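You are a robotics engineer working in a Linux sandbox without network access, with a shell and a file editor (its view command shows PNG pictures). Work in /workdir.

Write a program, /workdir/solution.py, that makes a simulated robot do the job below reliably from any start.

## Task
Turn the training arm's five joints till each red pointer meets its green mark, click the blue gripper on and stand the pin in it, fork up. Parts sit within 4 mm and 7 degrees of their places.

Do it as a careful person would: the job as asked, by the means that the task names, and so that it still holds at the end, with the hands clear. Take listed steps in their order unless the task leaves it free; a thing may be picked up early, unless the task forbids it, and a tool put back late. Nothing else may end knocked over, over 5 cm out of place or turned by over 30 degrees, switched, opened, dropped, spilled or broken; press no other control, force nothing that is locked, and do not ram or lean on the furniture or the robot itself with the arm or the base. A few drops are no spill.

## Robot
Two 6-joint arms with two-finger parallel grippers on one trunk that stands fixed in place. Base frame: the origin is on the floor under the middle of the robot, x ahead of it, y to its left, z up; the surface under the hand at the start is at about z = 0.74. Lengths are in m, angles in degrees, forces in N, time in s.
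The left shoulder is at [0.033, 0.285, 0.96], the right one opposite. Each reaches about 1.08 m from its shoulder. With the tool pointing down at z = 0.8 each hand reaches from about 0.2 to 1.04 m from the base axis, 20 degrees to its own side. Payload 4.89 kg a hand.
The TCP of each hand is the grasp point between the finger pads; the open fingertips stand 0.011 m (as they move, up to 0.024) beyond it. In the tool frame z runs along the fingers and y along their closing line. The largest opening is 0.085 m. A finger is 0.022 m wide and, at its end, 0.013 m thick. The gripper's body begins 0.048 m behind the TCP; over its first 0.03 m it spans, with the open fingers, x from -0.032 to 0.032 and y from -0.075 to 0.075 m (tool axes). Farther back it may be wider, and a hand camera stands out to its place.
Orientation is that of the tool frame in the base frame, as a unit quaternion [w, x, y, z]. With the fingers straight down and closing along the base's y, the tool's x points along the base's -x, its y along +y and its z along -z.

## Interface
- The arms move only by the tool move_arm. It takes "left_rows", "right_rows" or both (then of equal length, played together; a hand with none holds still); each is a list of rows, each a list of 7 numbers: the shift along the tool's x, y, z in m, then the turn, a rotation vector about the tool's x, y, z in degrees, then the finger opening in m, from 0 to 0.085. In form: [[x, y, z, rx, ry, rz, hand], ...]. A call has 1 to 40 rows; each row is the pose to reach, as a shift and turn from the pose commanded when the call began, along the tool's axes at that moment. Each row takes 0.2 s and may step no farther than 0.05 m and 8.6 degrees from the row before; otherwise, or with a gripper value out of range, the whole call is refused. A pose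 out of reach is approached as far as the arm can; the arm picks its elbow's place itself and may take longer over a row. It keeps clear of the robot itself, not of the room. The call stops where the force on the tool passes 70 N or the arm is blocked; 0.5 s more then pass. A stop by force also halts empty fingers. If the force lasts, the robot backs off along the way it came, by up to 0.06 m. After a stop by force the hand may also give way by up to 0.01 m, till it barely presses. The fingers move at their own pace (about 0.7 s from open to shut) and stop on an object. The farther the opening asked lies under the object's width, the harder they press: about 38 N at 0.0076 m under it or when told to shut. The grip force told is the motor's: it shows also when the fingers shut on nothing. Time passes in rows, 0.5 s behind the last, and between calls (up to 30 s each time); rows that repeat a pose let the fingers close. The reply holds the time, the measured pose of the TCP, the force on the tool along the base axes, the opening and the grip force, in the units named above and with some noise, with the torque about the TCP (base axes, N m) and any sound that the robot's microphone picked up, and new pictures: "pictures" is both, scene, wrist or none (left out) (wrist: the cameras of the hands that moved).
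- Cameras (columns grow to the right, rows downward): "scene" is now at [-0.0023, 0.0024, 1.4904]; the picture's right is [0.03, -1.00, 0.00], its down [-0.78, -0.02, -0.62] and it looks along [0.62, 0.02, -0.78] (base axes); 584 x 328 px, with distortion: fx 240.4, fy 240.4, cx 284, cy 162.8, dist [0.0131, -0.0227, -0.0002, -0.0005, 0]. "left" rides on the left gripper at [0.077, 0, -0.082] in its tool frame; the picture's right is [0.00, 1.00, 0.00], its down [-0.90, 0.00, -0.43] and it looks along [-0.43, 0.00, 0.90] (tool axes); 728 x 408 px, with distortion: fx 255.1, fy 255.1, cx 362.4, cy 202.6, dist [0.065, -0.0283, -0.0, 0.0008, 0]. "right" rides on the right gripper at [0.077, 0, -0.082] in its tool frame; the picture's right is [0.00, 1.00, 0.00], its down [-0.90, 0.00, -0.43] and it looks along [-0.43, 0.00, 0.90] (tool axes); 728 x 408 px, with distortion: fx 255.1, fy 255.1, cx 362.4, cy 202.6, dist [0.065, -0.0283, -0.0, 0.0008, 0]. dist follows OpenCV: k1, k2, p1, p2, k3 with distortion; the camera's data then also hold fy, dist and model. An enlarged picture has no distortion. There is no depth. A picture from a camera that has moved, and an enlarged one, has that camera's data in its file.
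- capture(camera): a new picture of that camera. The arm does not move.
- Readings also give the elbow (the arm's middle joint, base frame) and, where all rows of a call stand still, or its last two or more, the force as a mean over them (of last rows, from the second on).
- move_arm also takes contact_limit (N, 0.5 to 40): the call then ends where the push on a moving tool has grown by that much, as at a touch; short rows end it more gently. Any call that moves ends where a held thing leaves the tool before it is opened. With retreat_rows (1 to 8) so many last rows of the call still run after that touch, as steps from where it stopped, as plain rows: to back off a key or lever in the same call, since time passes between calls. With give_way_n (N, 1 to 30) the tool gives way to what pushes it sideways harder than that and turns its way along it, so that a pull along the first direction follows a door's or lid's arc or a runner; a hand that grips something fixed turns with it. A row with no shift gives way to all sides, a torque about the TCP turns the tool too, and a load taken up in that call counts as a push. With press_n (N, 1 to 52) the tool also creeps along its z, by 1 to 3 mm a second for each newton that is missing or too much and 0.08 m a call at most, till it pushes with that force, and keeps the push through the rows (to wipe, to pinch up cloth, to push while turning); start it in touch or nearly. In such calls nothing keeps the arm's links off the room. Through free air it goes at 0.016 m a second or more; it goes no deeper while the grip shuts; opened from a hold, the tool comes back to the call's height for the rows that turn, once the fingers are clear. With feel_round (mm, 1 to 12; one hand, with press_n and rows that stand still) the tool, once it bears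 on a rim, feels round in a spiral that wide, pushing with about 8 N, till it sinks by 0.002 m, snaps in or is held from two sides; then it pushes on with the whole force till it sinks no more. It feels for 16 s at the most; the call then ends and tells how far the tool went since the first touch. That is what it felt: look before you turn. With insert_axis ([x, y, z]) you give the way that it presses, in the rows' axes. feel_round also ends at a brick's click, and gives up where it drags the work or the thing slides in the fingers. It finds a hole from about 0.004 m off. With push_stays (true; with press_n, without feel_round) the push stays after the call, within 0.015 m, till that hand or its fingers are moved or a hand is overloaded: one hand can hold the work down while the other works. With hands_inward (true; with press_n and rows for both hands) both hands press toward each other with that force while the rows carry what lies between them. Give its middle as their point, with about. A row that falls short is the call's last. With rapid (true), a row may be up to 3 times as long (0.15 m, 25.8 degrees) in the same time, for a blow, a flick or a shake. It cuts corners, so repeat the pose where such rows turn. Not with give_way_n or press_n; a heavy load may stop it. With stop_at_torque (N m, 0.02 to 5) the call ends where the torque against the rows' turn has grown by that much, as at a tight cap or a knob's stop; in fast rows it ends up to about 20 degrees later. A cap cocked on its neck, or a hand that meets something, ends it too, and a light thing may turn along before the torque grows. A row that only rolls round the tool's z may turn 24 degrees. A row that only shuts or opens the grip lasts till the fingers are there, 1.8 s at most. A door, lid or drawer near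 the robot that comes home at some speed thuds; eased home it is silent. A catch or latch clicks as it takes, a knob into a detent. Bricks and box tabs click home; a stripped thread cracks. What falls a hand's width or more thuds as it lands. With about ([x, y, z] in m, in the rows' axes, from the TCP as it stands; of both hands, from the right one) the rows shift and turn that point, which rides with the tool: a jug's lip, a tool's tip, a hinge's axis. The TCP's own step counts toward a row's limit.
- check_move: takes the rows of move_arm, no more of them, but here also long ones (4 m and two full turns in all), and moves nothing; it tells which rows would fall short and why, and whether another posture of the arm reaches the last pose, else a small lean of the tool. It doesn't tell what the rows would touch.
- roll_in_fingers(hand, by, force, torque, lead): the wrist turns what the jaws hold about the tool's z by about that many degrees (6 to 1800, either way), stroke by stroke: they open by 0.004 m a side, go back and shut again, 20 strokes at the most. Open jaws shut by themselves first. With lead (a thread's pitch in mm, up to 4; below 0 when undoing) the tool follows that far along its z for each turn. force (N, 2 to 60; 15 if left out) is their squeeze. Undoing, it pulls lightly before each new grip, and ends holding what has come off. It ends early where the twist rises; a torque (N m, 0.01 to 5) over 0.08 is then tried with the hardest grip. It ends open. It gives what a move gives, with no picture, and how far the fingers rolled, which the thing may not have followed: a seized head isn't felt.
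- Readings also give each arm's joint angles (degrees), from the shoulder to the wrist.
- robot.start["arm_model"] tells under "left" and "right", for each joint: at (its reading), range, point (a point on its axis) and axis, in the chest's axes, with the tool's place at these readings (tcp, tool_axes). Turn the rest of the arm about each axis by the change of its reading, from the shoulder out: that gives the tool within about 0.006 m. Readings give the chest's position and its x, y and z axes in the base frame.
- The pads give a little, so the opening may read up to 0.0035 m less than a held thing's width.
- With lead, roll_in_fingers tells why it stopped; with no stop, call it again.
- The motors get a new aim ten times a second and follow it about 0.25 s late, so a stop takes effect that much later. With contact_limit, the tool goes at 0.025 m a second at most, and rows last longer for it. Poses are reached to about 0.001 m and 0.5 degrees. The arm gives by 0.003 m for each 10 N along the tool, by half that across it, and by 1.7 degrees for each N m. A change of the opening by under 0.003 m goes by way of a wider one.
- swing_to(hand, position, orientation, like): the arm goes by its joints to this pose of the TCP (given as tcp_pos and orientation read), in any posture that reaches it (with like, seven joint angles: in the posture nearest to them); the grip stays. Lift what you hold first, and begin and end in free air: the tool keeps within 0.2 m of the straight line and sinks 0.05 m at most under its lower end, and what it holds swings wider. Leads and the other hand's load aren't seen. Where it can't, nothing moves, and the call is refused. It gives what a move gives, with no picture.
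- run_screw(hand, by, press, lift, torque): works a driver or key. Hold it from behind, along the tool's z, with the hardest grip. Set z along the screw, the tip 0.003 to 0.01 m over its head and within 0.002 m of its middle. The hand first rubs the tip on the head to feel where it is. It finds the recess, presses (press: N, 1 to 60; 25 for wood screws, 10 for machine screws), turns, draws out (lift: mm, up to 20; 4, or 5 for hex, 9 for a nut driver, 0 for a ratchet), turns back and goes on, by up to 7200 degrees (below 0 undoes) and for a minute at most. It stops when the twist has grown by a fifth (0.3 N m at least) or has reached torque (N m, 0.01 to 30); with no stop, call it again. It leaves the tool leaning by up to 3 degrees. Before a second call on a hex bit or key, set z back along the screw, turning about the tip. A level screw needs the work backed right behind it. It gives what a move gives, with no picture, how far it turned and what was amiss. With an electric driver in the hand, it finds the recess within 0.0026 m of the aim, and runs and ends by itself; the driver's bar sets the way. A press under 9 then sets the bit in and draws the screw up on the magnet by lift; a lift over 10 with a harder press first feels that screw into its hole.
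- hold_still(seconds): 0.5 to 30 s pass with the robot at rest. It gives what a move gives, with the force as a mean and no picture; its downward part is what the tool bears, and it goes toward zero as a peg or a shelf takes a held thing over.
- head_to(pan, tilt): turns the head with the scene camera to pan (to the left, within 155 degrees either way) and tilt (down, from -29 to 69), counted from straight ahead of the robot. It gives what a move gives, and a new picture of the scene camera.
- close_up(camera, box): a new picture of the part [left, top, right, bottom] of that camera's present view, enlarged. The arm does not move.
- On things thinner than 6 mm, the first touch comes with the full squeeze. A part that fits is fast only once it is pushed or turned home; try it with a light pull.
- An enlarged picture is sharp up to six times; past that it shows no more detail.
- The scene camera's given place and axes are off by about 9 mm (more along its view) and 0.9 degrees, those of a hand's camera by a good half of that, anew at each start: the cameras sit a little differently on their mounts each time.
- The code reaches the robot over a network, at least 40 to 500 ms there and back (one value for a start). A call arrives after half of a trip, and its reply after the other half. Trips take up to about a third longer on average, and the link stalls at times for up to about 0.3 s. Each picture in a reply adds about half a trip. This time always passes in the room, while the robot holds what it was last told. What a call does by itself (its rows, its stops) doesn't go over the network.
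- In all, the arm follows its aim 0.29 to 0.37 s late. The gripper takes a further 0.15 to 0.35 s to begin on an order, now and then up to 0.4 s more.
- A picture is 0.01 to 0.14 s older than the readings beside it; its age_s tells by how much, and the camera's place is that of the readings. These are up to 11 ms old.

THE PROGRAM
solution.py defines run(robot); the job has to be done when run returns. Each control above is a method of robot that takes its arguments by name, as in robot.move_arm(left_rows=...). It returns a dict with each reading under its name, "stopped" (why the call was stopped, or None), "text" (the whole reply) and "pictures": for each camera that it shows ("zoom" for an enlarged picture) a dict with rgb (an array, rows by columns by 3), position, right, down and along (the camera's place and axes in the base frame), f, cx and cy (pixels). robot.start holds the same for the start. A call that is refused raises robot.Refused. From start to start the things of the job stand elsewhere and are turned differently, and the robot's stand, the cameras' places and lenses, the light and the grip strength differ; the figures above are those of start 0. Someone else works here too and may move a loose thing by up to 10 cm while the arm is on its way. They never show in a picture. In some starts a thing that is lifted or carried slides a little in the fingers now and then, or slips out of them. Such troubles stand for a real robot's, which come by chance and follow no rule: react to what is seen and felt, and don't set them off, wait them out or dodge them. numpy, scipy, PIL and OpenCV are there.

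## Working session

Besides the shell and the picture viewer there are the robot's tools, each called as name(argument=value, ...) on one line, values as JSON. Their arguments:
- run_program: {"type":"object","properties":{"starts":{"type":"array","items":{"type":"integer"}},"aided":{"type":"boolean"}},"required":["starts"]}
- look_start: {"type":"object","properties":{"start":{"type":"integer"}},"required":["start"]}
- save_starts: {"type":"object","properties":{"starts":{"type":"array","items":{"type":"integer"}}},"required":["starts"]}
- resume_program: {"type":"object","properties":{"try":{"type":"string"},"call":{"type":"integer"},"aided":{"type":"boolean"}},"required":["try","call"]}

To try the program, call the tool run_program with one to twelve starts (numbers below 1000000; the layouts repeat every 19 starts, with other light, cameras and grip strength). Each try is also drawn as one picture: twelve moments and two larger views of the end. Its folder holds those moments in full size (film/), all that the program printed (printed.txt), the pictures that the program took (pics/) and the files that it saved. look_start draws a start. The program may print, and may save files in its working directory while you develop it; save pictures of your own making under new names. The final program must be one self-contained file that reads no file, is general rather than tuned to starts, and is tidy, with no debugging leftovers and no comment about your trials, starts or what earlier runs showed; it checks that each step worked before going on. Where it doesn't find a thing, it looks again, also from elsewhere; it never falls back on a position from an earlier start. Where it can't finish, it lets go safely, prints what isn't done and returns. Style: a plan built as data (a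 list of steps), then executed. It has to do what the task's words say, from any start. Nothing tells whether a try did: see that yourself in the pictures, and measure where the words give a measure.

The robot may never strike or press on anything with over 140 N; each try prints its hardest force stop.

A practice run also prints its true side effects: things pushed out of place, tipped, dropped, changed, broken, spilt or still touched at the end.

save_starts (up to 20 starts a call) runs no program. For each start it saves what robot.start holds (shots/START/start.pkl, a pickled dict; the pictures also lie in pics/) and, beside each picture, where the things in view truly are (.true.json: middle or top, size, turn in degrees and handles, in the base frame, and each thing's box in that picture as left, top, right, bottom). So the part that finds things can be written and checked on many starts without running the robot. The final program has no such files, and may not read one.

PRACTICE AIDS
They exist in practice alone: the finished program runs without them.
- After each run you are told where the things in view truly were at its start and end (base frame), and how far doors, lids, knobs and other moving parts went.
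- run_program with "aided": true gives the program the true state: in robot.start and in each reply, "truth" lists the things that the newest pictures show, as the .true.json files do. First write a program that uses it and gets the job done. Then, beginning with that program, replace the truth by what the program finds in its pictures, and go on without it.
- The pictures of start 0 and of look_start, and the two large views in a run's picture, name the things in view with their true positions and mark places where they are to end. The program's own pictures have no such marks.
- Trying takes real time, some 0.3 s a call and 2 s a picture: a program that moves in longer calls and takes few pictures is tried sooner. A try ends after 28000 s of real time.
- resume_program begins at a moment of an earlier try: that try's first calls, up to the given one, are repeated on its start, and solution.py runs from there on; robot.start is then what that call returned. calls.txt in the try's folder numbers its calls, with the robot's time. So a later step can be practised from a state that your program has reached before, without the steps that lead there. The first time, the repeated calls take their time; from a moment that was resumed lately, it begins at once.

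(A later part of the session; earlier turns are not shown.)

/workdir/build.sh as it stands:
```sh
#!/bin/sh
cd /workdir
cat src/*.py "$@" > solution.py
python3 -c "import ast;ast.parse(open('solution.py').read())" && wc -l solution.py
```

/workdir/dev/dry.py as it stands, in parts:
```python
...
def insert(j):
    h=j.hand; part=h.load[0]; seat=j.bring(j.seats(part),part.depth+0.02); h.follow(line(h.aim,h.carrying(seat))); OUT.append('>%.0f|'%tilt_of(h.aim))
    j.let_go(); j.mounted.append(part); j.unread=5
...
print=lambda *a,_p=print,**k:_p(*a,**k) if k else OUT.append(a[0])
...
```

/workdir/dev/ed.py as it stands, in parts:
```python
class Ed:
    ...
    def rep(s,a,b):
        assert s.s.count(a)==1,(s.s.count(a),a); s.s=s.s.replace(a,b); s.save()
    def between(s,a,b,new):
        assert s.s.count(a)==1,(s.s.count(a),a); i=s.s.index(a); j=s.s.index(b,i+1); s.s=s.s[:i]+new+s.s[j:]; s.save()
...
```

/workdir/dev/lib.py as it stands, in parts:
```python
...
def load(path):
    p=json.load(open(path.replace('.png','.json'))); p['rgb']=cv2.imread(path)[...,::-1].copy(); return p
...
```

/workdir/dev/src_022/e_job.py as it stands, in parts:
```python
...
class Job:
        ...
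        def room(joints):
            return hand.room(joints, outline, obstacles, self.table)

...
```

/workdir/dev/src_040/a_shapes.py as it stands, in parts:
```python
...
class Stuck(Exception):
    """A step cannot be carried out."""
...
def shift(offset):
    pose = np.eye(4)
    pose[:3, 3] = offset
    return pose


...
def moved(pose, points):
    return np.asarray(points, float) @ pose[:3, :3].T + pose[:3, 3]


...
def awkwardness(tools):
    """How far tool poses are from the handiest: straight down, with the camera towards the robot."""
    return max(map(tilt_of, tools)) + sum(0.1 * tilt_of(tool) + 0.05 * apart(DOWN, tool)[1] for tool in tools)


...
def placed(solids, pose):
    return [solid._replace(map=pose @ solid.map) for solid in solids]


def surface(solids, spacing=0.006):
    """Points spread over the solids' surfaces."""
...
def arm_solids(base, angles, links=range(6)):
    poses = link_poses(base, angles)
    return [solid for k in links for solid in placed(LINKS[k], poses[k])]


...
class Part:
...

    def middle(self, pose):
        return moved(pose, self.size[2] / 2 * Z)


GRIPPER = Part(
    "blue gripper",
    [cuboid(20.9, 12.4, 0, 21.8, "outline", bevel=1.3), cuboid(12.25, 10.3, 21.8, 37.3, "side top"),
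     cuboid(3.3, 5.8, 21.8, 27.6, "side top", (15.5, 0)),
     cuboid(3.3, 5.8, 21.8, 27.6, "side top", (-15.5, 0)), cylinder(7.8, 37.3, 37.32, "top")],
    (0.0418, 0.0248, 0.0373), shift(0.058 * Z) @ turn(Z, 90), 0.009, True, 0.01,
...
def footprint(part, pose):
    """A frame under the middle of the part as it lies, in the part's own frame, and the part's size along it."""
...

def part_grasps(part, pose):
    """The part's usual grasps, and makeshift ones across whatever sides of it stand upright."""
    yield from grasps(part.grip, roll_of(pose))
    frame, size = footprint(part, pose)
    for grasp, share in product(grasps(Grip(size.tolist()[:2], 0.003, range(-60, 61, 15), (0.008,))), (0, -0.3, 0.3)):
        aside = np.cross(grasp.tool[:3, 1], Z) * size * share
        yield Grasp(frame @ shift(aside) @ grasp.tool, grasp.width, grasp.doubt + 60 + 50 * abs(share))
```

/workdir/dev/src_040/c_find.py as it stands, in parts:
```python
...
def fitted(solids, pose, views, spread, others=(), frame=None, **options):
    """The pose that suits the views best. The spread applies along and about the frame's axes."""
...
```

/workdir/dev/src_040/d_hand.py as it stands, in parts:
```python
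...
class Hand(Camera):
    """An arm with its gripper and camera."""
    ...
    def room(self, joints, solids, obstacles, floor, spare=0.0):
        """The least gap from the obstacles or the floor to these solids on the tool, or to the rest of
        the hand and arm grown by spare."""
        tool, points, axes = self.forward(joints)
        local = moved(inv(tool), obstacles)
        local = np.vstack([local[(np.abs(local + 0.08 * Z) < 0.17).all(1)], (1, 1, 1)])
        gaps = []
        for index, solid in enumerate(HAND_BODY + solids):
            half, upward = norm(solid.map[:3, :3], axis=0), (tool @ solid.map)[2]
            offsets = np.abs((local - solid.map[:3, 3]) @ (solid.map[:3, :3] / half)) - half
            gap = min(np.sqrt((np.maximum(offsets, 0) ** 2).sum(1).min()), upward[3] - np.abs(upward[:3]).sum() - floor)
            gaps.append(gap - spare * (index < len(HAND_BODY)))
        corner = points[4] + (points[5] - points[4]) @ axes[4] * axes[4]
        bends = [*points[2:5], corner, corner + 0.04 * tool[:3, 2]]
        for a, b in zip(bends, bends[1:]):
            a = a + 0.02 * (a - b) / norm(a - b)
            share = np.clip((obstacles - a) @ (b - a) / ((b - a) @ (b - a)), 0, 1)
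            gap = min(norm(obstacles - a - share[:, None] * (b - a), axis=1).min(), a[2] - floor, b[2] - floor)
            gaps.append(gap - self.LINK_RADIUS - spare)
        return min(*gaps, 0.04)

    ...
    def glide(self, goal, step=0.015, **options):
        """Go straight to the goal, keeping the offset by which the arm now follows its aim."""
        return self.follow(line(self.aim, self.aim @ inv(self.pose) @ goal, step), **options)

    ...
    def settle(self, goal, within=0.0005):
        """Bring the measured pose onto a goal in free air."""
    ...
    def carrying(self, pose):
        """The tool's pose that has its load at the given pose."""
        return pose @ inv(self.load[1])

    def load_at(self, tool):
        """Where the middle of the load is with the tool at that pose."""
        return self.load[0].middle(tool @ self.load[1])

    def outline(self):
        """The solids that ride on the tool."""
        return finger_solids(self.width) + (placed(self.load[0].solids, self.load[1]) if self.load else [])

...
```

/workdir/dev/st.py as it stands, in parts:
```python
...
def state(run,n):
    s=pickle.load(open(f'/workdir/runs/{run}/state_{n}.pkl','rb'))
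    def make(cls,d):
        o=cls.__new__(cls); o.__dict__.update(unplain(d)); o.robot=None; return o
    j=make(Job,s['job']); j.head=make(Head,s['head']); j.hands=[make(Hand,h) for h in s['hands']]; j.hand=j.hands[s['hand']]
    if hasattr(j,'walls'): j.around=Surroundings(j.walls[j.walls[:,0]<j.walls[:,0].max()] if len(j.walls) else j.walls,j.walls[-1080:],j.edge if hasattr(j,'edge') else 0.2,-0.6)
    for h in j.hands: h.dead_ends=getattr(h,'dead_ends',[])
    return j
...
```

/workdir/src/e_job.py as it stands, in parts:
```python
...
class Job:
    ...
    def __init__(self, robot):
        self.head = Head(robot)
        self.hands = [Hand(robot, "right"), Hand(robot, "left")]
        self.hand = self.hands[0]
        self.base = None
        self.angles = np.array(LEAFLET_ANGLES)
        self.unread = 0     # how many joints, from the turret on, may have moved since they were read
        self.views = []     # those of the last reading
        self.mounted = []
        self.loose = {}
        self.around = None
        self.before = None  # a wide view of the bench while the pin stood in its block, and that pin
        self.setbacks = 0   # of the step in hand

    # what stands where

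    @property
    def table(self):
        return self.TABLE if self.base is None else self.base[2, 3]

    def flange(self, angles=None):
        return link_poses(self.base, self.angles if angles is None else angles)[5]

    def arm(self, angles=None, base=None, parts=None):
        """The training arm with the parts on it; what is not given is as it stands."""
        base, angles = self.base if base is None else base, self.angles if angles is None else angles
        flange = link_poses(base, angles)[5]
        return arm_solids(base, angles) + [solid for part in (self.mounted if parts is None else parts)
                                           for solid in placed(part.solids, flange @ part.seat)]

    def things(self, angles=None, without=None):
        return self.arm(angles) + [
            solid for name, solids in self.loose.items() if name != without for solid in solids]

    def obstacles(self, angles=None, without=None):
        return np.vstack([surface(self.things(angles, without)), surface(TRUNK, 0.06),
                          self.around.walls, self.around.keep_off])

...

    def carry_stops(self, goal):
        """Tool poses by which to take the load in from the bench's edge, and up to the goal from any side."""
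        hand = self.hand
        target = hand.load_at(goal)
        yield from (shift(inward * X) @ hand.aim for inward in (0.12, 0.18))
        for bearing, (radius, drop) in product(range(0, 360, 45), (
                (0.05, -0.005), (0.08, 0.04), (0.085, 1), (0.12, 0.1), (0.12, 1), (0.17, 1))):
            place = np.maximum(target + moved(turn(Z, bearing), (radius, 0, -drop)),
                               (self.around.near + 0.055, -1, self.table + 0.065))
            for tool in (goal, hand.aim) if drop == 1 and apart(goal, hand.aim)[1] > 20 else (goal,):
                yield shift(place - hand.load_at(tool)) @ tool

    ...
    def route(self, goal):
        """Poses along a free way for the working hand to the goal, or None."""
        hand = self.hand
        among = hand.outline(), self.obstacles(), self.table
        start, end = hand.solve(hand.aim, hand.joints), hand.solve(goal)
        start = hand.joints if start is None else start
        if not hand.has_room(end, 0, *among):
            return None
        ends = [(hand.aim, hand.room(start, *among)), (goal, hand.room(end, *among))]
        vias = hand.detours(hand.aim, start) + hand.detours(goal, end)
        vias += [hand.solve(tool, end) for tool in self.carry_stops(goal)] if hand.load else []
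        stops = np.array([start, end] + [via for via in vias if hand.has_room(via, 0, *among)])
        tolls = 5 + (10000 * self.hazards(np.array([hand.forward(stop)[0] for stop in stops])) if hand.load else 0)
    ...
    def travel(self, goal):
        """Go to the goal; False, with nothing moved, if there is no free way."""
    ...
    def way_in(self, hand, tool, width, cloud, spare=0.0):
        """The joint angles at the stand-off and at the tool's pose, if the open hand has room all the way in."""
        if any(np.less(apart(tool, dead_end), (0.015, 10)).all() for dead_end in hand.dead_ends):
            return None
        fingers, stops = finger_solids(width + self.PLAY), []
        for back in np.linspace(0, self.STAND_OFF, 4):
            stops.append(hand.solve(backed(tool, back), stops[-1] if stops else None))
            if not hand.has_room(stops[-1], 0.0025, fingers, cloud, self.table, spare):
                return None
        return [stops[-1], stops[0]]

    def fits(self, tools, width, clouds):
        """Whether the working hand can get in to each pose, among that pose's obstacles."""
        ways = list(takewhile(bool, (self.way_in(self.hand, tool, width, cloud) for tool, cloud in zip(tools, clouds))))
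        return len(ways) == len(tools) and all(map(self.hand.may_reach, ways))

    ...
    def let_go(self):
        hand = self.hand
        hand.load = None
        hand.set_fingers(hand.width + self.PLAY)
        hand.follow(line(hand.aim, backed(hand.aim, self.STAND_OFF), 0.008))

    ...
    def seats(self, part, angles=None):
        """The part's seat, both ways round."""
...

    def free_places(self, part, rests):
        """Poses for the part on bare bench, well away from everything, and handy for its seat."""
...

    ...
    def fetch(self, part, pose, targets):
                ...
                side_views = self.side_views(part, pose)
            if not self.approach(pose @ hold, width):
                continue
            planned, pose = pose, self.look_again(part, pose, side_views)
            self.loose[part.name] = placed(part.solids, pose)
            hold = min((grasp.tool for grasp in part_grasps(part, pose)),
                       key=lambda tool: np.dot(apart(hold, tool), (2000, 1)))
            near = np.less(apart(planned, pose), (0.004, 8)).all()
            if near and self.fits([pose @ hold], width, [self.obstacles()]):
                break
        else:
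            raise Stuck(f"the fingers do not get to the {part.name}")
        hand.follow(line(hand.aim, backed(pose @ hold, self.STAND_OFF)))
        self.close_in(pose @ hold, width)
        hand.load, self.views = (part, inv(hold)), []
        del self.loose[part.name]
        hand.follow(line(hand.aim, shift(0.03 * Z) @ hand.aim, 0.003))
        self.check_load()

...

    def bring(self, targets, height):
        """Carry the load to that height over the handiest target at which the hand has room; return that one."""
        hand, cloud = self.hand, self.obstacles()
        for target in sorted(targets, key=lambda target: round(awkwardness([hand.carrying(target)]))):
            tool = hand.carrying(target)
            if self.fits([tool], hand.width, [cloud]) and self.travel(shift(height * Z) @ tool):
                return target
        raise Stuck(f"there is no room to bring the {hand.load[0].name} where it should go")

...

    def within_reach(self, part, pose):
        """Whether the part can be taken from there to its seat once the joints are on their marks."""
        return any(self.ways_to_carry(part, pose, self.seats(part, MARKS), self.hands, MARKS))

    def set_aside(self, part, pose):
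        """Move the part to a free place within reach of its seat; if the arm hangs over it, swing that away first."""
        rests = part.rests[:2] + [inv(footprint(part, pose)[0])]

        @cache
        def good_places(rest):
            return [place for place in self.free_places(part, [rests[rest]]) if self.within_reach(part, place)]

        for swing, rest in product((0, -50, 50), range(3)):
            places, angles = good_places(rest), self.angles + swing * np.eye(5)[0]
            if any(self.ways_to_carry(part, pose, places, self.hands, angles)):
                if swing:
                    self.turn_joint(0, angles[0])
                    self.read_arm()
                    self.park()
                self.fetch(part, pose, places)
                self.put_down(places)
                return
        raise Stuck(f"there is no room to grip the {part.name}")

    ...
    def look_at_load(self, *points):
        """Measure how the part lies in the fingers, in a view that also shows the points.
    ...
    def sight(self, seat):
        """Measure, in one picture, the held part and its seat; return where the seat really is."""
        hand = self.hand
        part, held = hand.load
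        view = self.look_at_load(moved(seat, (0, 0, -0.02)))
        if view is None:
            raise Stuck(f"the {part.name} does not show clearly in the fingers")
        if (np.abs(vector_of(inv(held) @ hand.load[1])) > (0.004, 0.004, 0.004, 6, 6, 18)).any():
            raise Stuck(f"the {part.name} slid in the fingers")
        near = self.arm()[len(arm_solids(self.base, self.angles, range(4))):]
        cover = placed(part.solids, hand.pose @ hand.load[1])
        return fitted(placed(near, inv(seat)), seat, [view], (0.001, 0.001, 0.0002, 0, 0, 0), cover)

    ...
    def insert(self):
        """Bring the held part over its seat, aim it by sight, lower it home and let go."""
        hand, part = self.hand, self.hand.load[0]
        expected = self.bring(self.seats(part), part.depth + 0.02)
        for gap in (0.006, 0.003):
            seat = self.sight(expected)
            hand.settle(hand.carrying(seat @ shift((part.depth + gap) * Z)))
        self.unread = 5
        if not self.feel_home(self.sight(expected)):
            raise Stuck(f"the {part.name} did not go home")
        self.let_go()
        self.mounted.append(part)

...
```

```bash
cd /workdir && python3 - <<'E'
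exec(open('/workdir/dev/ed.py').read())
a=Ed('src/a_shapes.py')
a.rep('''    def middle(self, pose):
        return moved(pose, self.size[2] / 2 * Z)
''','''    @property
    def slack(self):
        """How far it can slide down in the fingers and still be held."""
        return self.size[2] / 2

    def middle(self, pose):
        return moved(pose, self.size[2] / 2 * Z)
''')
a.rep('''def part_grasps(part, pose):''','''def ways_to_rest(part, pose):
    """How the part can be set down: upright, on its side, or the way it lies at that pose."""
    return part.rests[:2] + [inv(footprint(part, pose)[0])]


def part_grasps(part, pose):''')
a.rep('''grasp.doubt + 60 + 50 * abs(share))




GRIPPER''','''grasp.doubt + 60 + 50 * abs(share))


GRIPPER''')
e=Ed('src/e_job.py')
e.rep('''        self.loose = {}
        self.around = None
''','''        self.loose = {}
        self.rests = []     # the ways to set down the part that was picked up last
        self.around = None
''')
e.rep('''    def things(self, angles=None, without=None):''','''    def arm_end(self):
        """The training arm from its wrist on."""
        return self.arm()[len(arm_solids(self.base, self.angles, range(4))):]

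    def things(self, angles=None, without=None):''')
e.rep('''    def carry_stops(self, goal):''','''    def headroom(self):
        """Points that keep the load so high over the arm's end that it may slide; none if it is down there."""
        hand = self.hand
        points = surface(self.arm_end()) + hand.load[0].slack * Z
        return points if hand.room(hand.joints, hand.outline(), points, 0) > 0.003 else points[:0]

    def carry_stops(self, goal):''')
e.rep('''(self.around.near + 0.055, -1, self.table + 0.065))''','''(self.around.near + 0.055, -1, self.table + 0.045 + hand.load[0].slack))''')
e.rep('''        among = hand.outline(), self.obstacles(), self.table
        start, end''','''        cloud = np.vstack([self.obstacles(), self.headroom()]) if hand.load else self.obstacles()
        among = hand.outline(), cloud, self.table
        start, end''')
e.rep("for back in np.linspace(0, self.STAND_OFF, 4):","for back in np.linspace(0, self.STAND_OFF + spare, 4):")
e.rep('''            if near and self.fits([pose @ hold], width, [self.obstacles()]):
                break
''','''            clouds = self.obstacles(), self.obstacles(without=part.name)
            if near and any(self.fits([target @ hold, pose @ hold], width, clouds[::-1]) for target in targets):
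                break
''')
e.rep('''            clouds = self.obstacles(), self.obstacles(without=part.name)
            if near and any(self.fits([target @ hold, pose @ hold], width, clouds[::-1]) for target in targets):
''','''            clouds = self.obstacles(without=part.name), self.obstacles()
            if near and any(self.fits([target @ hold, pose @ hold], width, clouds) for target in targets):
''')
e.rep("hand.load, self.views = (part, inv(hold)), []","hand.load, self.rests, self.views = (part, inv(hold)), ways_to_rest(part, pose), []")
e.between("    def bring(self, targets, height):","    def within_reach(",'''    def bring(self, targets, depth=0.0):
        """Carry the load well over the handiest target at which the hand has room; return that one."""
        hand, part, cloud = self.hand, self.hand.load[0], self.obstacles()
        above = shift((depth + part.slack + 0.01) * Z)
        for target in sorted(targets, key=lambda target: round(awkwardness([hand.carrying(target)]))):
            tool = hand.carrying(target)
            if self.fits([tool], hand.width, [cloud]) and self.travel(above @ tool):
                return target
        raise Stuck(f"there is no room to bring the {part.name} where it should go")

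    def put_down(self, places):
        hand, part = self.hand, self.hand.load[0]
        place = self.bring(places)
        self.look_at_load()
        hand.settle(shift((part.slack + 0.005) * Z) @ hand.carrying(place))
        if hand.glide(shift(0.003 * Z) @ hand.carrying(place), 0.001, contact_limit=4):
            hand.glide(shift(-0.002 * Z) @ hand.carrying(place), 0.0004, contact_limit=2)
        self.loose[part.name] = placed(part.solids, place)
        self.let_go()

    def empty_hand(self):
        if self.hand.load:
            self.put_down(self.free_places(self.hand.load[0], self.rests))

''')
e.rep("        rests = part.rests[:2] + [inv(footprint(part, pose)[0])]\n","        rests = ways_to_rest(part, pose)\n")
e.rep('''        near = self.arm()[len(arm_solids(self.base, self.angles, range(4))):]
        cover = placed(part.solids, hand.pose @ hand.load[1])
        return fitted(placed(near, inv(seat)), seat,''','''        cover = placed(part.solids, hand.pose @ hand.load[1])
        return fitted(placed(self.arm_end(), inv(seat)), seat,''')
e.rep('''        expected = self.bring(self.seats(part), part.depth + 0.02)
        for gap in (0.006, 0.003):
            seat = self.sight(expected)
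            hand.settle(hand.carrying(seat @ shift((part.depth + gap) * Z)))
        self.unread = 5
''','''        expected = self.bring(self.seats(part), part.depth)
        for gap in (0.008, 0.003):
            tool = hand.carrying(self.sight(expected) @ shift((part.depth + gap) * Z))
            if not hand.glide(tool, 0.002, contact_limit=4):
                raise Stuck(f"the {part.name} met something before its seat")
            hand.settle(tool)
        self.unread = 5
''')
E
sed -n '/def insert/,/def is_mounted/p' src/e_job.py; sed -n '/def feel_home/,/def insert/p' src/e_job.py | tail -5
```

```text
    def insert(self):
        """Bring the held part over its seat, aim it by sight, lower it home and let go."""
        hand, part = self.hand, self.hand.load[0]
        expected = self.bring(self.seats(part), part.depth + 0.02)
        for gap in (0.006, 0.003):
            seat = self.sight(expected)
            hand.settle(hand.carrying(seat @ shift((part.depth + gap) * Z)))
        self.unread = 5
        if not self.feel_home(self.sight(expected)):
            raise Stuck(f"the {part.name} did not go home")
        self.let_go()
        self.mounted.append(part)

    def is_mounted(self, part):
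            self.check_load()
        hand.follow(line(hand.aim, shift((part.depth + 0.01 - height) * seat[:3, 2]) @ hand.aim, 0.002))
        return False

    def insert(self):Traceback (most recent call last):
  File "<stdin>", line 19, in <module>
  File "<string>", line 4, in rep
AssertionError: (0, 'grasp.doubt + 60 + 50 * abs(share))\n\n\n\n\nGRIPPER')
```

```bash
cd /workdir && grep -n "def slack\|def ways_to_rest" src/a_shapes.py && python3 - <<'E'
exec(open('/workdir/dev/ed.py').read())
e=Ed('src/e_job.py')
e.rep('''        self.loose = {}
        self.around = None
''','''        self.loose = {}
        self.rests = []     # the ways to set down the part that was picked up last
        self.around = None
''')
e.rep('''    def things(self, angles=None, without=None):''','''    def arm_end(self):
        """The training arm from its wrist on."""
        return self.arm()[len(arm_solids(self.base, self.angles, range(4))):]

    def things(self, angles=None, without=None):''')
e.rep('''    def carry_stops(self, goal):''','''    def headroom(self):
        """Points that keep the load so high over the arm's end that it may slide; none if it is down there."""
        hand = self.hand
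        points = surface(self.arm_end()) + hand.load[0].slack * Z
        return points if hand.room(hand.joints, hand.outline(), points, 0) > 0.003 else points[:0]

    def carry_stops(self, goal):''')
e.rep('''(self.around.near + 0.055, -1, self.table + 0.065))''','''(self.around.near + 0.055, -1, self.table + 0.045 + hand.load[0].slack))''')
e.rep('''        among = hand.outline(), self.obstacles(), self.table
        start, end''','''        cloud = np.vstack([self.obstacles(), self.headroom()]) if hand.load else self.obstacles()
        among = hand.outline(), cloud, self.table
        start, end''')
e.rep("for back in np.linspace(0, self.STAND_OFF, 4):","for back in np.linspace(0, self.STAND_OFF + spare, 4):")
e.rep('''            if near and self.fits([pose @ hold], width, [self.obstacles()]):
                break
''','''            clouds = self.obstacles(without=part.name), self.obstacles()
            if near and any(self.fits([target @ hold, pose @ hold], width, clouds) for target in targets):
                break
''')
e.rep("hand.load, self.views = (part, inv(hold)), []","hand.load, self.rests, self.views = (part, inv(hold)), ways_to_rest(part, pose), []")
e.between("    def bring(self, targets, height):","    def within_reach(",'''    def bring(self, targets, depth=0.0):
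        """Carry the load well over the handiest target at which the hand has room; return that one."""
        hand, part, cloud = self.hand, self.hand.load[0], self.obstacles()
        above = shift((depth + part.slack + 0.01) * Z)
        for target in sorted(targets, key=lambda target: round(awkwardness([hand.carrying(target)]))):
            tool = hand.carrying(target)
            if self.fits([tool], hand.width, [cloud]) and self.travel(above @ tool):
                return target
        raise Stuck(f"there is no room to bring the {part.name} where it should go")

    def put_down(self, places):
        hand, part = self.hand, self.hand.load[0]
        place = self.bring(places)
        self.look_at_load()
        hand.settle(shift((part.slack + 0.005) * Z) @ hand.carrying(place))
        if hand.glide(shift(0.003 * Z) @ hand.carrying(place), 0.001, contact_limit=4):
            hand.glide(shift(-0.002 * Z) @ hand.carrying(place), 0.0004, contact_limit=2)
        self.loose[part.name] = placed(part.solids, place)
        self.let_go()

    def empty_hand(self):
        if self.hand.load:
            self.put_down(self.free_places(self.hand.load[0], self.rests))

''')
e.rep("        rests = part.rests[:2] + [inv(footprint(part, pose)[0])]\n","        rests = ways_to_rest(part, pose)\n")
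e.rep('''        near = self.arm()[len(arm_solids(self.base, self.angles, range(4))):]
        cover = placed(part.solids, hand.pose @ hand.load[1])
        return fitted(placed(near, inv(seat)), seat,''','''        cover = placed(part.solids, hand.pose @ hand.load[1])
        return fitted(placed(self.arm_end(), inv(seat)), seat,''')
e.rep('''        expected = self.bring(self.seats(part), part.depth + 0.02)
        for gap in (0.006, 0.003):
            seat = self.sight(expected)
            hand.settle(hand.carrying(seat @ shift((part.depth + gap) * Z)))
        self.unread = 5
''','''        expected = self.bring(self.seats(part), part.depth)
        for gap in (0.007, 0.003):
            tool = hand.carrying(self.sight(expected) @ shift((part.depth + gap) * Z))
            if not hand.glide(tool, 0.002, contact_limit=4):
                self.unread = 5
                raise Stuck(f"the {part.name} met something over its seat")
            hand.settle(tool)
        self.unread = 5
''')
d=Ed('src/d_hand.py')
d.rep("local[(np.abs(local + 0.08 * Z) < 0.17).all(1)]","local[(np.abs(local + 0.07 * Z) < (0.15, 0.13, 0.18)).all(1)]")
E
sed -i 's/seat=j.bring(j.seats(part),part.depth+0.02)/seat=j.bring(j.seats(part),part.depth)/' dev/dry.py
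grep -n "bring(" dev/*.py | cut -c1-140; sed -i 's/^    for h in j.hands: h.dead_ends=.*/&\n    j.rests=getattr(j,"rests",[])/' dev/st.py; cat dev/drydrop.py; awk 'length>120{print FILENAME": "FNR}' src/*.py
```

```text
194:    def slack(self):
292:def ways_to_rest(part, pose):
dev/drops.py:7:def bring(j, targets, height):
dev/drops.py:9:    if targets[0][2, 3] < 0.85 or not DROPS[name]: return _bring(j, targets, height)
dev/drops.py:19:    try: return _bring(j, targets, height)
dev/dry.py:28:    h=j.hand; part=h.load[0]; seat=j.bring(j.seats(part),part.depth); h.follow(line(h.aim,h.carrying(seat))); OUT.append('>%.0
import sys
src=open('dev/dry.py').read().split("if __name__")[0]
exec(src)
MOST_SETBACKS=1
def drop(seed):
    rng=np.random.default_rng(seed); n=seed%19; part=(PIN,GRIPPER)[seed//19%2]
    j,t=fakejob(n); j.angles=MARKS.copy()
    a=np.array(t['sample clevis pin' if part is PIN else 'blue gripper']['centre'][:2]); b=j.flange()[:2,3]
    cloud=np.vstack([surface(j.arm()),surface(placed(BLOCK,shift((*t['sample clevis pin']['centre'][:2],0.7393))@turn(Z,t['sample clevis pin']['yaw']-24)))])
    while True:
        p=a+(b-a)*rng.uniform(0,1)+rng.normal(0,0.04,2)
        k=1 if part is PIN else rng.integers(1,4)
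        pose=shift((*p,0.7393))@turn(Z,rng.uniform(0,360))@part.rests[k]
        if part is PIN: pose=pose@turn(Z,rng.uniform(0,180))
        s=surface(placed(part.solids,pose))
        if norm(s[:,None]-cloud[cloud[:,2]<0.8],axis=2).min()>0.004: break
    r=dry(n,joints=False,**(dict(pp=pose,mounted=[GRIPPER]) if part is PIN else dict(gp=pose)))
    print(seed,n,part.name,k,(pose[:2,3]-j.base[:2,3]).round(2),'axis',pose[:3,2].round(1),r[0],r[1][:420],flush=True)
for s in sys.argv[1:]: drop(int(s))
```

```bash
cd /workdir && export OMP_NUM_THREADS=1 && nproc && python3 - <<'E'
exec(open('/workdir/dev/ed.py').read())
e=Ed('src/e_job.py')
e.rep('''raise Stuck(f"the {part.name} met something over its seat")''','''raise Stuck(f"the {part.name} did not get down to its seat")''')
E
sed -i 's/def bring(j, targets, height):/def bring(j, targets, height=0.0):/' dev/drops.py
cat > /tmp/t.py <<'E'
exec(open('/workdir/dev/st.py').read())
import time
j=state('041_start127',23); h=j.hand; part=h.load[0]
pose=shift(-0.03*Z)@h.pose@h.load[1]
j.rests=ways_to_rest(part,pose)
def follow(h,poses,**k):
    print(len(poses),np.array([h.load_at(p) for p in poses[::4]+poses[-1:]]).round(2).tolist()); return True
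Hand.follow=follow
t=time.time(); print(j.bring(j.free_places(part,j.rests)),time.time()-t)
E
python3 /tmp/t.py; time (seq 0 18 | NOJ=1 xargs -P 2 -n 1 python3 dev/dry.py | cut -c1-200)
```

```text
1
82 [[0.6, 0.15, 0.78], [0.6, 0.2, 0.79], [0.6, 0.19, 0.8], [0.62, 0.16, 0.83], [0.63, 0.13, 0.86], [0.63, 0.1, 0.89], [0.64, 0.06, 0.91], [0.63, 0.02, 0.94], [0.62, -0.02, 0.96], [0.6, -0.06, 0.97], [0.58, -0.1, 0.98], [0.56, -0.13, 0.99], [0.54, -0.16, 0.99], [0.51, -0.18, 0.99], [0.48, -0.21, 0.98], [0.46, -0.23, 0.97], [0.47, -0.24, 0.93], [0.48, -0.25, 0.89], [0.49, -0.26, 0.85], [0.49, -0.26, 0.82], [0.46, -0.29, 0.8], [0.46, -0.3, 0.79]]
[[ 0.     0.    -1.     0.489]
 [ 0.132  0.991  0.    -0.3  ]
 [ 0.991 -0.132  0.     0.749]
 [ 0.     0.     0.     1.   ]] 43.29730701446533
1 True r15/42 [45 rows, 23 high, z0.26 x-0.12 risk 16] >15| r0/18 [47 rows, 25 high, z0.32 x-0.12 risk 12] >0| rows 407 13s
0 True r0/25 [57 rows, 22 high, z0.26 x-0.20 risk 54] >0| r15/18 [36 rows, 27 high, z0.32 x-0.17 risk 27] >15| rows 421 16s
2 True r30/42 [38 rows, 22 high, z0.26 x-0.12 risk 16] >30| r0/18 [44 rows, 25 high, z0.32 x-0.12 risk 12] >0| rows 432 15s
3 True r15/42 [54 rows, 19 high, z0.26 x-0.20 risk 45] >15| l0/18 [32 rows, 24 high, z0.32 x-0.12 risk 12] >0| rows 425 16s
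4 True r0/25 [56 rows, 22 high, z0.26 x-0.20 risk 48] >0| NOVIEW(0.27, 20, 8) l0/18 [43 rows, 25 high, z0.32 x-0.12 risk 12] >0| rows 472 17s
5 True r30/42 [48 rows, 37 high, z0.26 x-0.16 risk 24] >30| l0/18 [43 rows, 28 high, z0.32 x-0.15 risk 15] >0| rows 477 28s
7 True r15/25 [55 rows, 22 high, z0.26 x-0.21 risk 44] >15| r0/18 [51 rows, 25 high, z0.32 x-0.15 risk 15] >0| rows 417 18s
6 True r0/25 ASIDE[ 0.36 -0.31]1 r7/24 r30/24 r30/24 r30/34 r30/34 r0/21 r0/25 [47 rows, 21 high, z0.26 x-0.21 risk 48] >0| r0/18 [34 rows, 26 high, z0.32 x-0.12 risk 12] >0| rows 993 40s
8 True r15/42 [54 rows, 19 high, z0.26 x-0.18 risk 44] >15| NOVIEW(0.27, 20, 8) l0/18 [47 rows, 25 high, z0.32 x-0.12 risk 12] >0| rows 440 17s
9 True r0/42 [45 rows, 21 high, z0.26 x-0.21 risk 51] >0| r0/18 [34 rows, 26 high, z0.32 x-0.12 risk 11] >0| rows 401 14s
11 True r0/25 [59 rows, 21 high, z0.26 x-0.20 risk 57] >0| r0/18 [43 rows, 25 high, z0.32 x-0.12 risk 12] >0| rows 403 18s
10 True r0/42 [51 rows, 42 high, z0.26 x-0.12 risk 9] >0| r0/18 [33 rows, 25 high, z0.32 x-0.12 risk 11] >0| rows 358 24s
12 True r0/25 [67 rows, 22 high, z0.26 x-0.21 risk 49] >0| l0/18 [36 rows, 27 high, z0.32 x-0.12 risk 11] >0| rows 453 16s
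13 True r30/25 [44 rows, 23 high, z0.26 x-0.21 risk 49] >30| r0/18 [49 rows, 25 high, z0.32 x-0.12 risk 13] >0| rows 438 18s
14 True r15/42 [59 rows, 20 high, z0.26 x-0.20 risk 46] >15| r0/18 [38 rows, 25 high, z0.32 x-0.12 risk 12] >0| rows 413 14s
15 True l30/42 [28 rows, 19 high, z0.26 x-0.18 risk 31] >30| l0/18 [33 rows, 24 high, z0.32 x-0.12 risk 13] >0| rows 434 17s
16 True r15/42 [29 rows, 19 high, z0.26 x-0.18 risk 30] >15| r0/18 [44 rows, 25 high, z0.32 x-0.12 risk 12] >0| rows 373 14s
17 True r0/25 [50 rows, 22 high, z0.26 x-0.21 risk 48] >0| r0/18 [48 rows, 25 high, z0.32 x-0.12 risk 12] >0| rows 407 17s
18 True r30/42 [59 rows, 19 high, z0.26 x-0.18 risk 37] >30| r0/18 [44 rows, 25 high, z0.32 x-0.12 risk 12] >0| rows 411 14s
real	3m0.975s
user	5m50.433s
sys	0m1.580s
```

```bash
cd /workdir && export OMP_NUM_THREADS=1 && grep -n "def awkwardness" -A10 src/*.py && sed -n '/def bring(/,/def put_down/p' src/e_job.py && diff -r src dev/src_040 | grep -c '^[<>]'
```

```text
src/a_shapes.py:85:def awkwardness(tools):
src/a_shapes.py-86-    """How far tool poses are from the handiest: straight down, with the camera towards the robot."""
src/a_shapes.py-87-    return max(map(tilt_of, tools)) + sum(0.1 * tilt_of(tool) + 0.05 * apart(DOWN, tool)[1] for tool in tools)
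src/a_shapes.py-88-
src/a_shapes.py-89-
src/a_shapes.py-90-# ---------------------------------------------------------------- shapes
src/a_shapes.py-91-
src/a_shapes.py-92-# A solid is the unit cylinder or cube under an affine map. `edges` names those that show well:
src/a_shapes.py-93-# "side", "top", "foot" and, only where they stand against the background, "outline".
src/a_shapes.py-94-# "arch" keeps only those on a cylinder's -x half. `bevel` is the radius to which a cuboid's edges are rounded.
src/a_shapes.py-95-Solid = namedtuple("Solid", "round map edges bevel")
    def bring(self, targets, depth=0.0):
        """Carry the load well over the handiest target at which the hand has room; return that one."""
        hand, part, cloud = self.hand, self.hand.load[0], self.obstacles()
        above = shift((depth + part.slack + 0.01) * Z)
        for target in sorted(targets, key=lambda target: round(awkwardness([hand.carrying(target)]))):
            tool = hand.carrying(target)
            if self.fits([tool], hand.width, [cloud]) and self.travel(above @ tool):
                return target
        raise Stuck(f"there is no room to bring the {part.name} where it should go")

    def put_down(self, places):
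69
```

```bash
cd /workdir && export OMP_NUM_THREADS=1 && python3 - <<'E'
exec(open('/workdir/dev/ed.py').read())
e=Ed('src/e_job.py')
e.between("    def bring(self, targets, depth=0.0):","    def put_down(",'''    def bring(self, targets, depth=0.0):
        """Carry the load well over the nearest handy target at which the hand has room; return that one."""
        hand, part, cloud = self.hand, self.hand.load[0], self.obstacles()

        def effort(target):
            return awkwardness([hand.carrying(target)]) + 200 * norm(part.middle(target) - hand.load_at(hand.aim))

        for target in sorted(targets, key=effort):
            tool = hand.carrying(target)
            if self.fits([tool], hand.width, [cloud]) and self.travel(shift((depth + part.slack + 0.01) * Z) @ tool):
                return target
        raise Stuck(f"there is no room to bring the {part.name} where it should go")

''')
E
awk 'length>120{print FILENAME": "FNR}' src/*.py; python3 /tmp/t.py; time (seq 0 2 37 | timeout 540 xargs -P 2 -n 1 python3 dev/drydrop.py | sed 's/\[[0-9]* rows[^]]*\]//g' | cut -c1-220)
```

```text
2 [[0.6, 0.14, 0.78], [0.6, 0.14, 0.79]]
[[ 0.132  0.991  0.     0.595]
 [ 0.     0.     1.     0.106]
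 [ 0.991 -0.132  0.     0.749]
 [ 0.     0.     0.     1.   ]] 1.0821895599365234
2 2 pin 1 [-0.05  0.16] axis [0.8 0.5 0. ] True r30/18  >60| rows 283 14s
0 0 pin 1 [-0.18  0.13] axis [1.  0.1 0. ] True l45/18  >45| rows 347 27s
4 4 pin 1 [-0.15  0.11] axis [0.9 0.5 0. ] True NOVIEW(0.27, 20, 8) l30/18  >60| rows 391 17s
8 8 pin 1 [-0.05  0.19] axis [ 0.2 -1.   0. ] True NOVIEW(0.27, 20, 8) l0/18 ASIDE[0.67 0.04]0 l30/18  >60| rows 531 140s
6 6 pin 1 [-0.14  0.16] axis [ 0.6 -0.8  0. ] True r30/68  ASIDE[ 0.39 -0.35]-0 r0/18  >90| rows 526 214s
12 12 pin 1 [0.02 0.11] axis [-0.1  1.   0. ] True l15/68 ASIDE[0.46 0.06]0 r45/18  >45| rows 514 105s
10 10 pin 1 [-0.16 -0.01] axis [0.6 0.8 0. ] True NOVIEW(0.19, -50, 30) l60/18 ASIDE[ 0.37 -0.35]-0 r30/18  >60| rows 592 192s
16 16 pin 1 [-0.02  0.16] axis [-0.6  0.8  0. ] True r45/18  >45| rows 304 15s
18 18 pin 1 [-0.15  0.19] axis [0.9 0.5 0. ] True l30/18  >60| rows 380 13s
20 1 blue gripper 1 [-0.04  0.15] axis [0.5 0.8 0. ] True l45/42  >45| r0/18  >0| rows 486 29s
14 14 pin 1 [-0.16  0.03] axis [ 0.6 -0.8  0. ] True r30/68 ASIDE[ 0.51 -0.18]0 r30/18  >60| rows 514 108s
22 3 blue gripper 1 [-0.13 -0.14] axis [0.3 1.  0. ] True r15/42 ASIDE[ 0.46 -0.36]-0 r15/42  >75| l0/18  >0| rows 627 90s
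26 7 blue gripper 2 [-0.27  0.03] axis [ 0.4 -0.9  0. ] True r45/25  >45| r0/18  >0| rows 475 21s
real	9m0.016s
user	15m50.718s
sys	0m2.443s
```

```bash
cd /workdir && pkill -f drydrop; rm -rf dev/src_042; cp -r src dev/src_042 && ./build.sh dev/hook.py
```

```text
2045 solution.py
```

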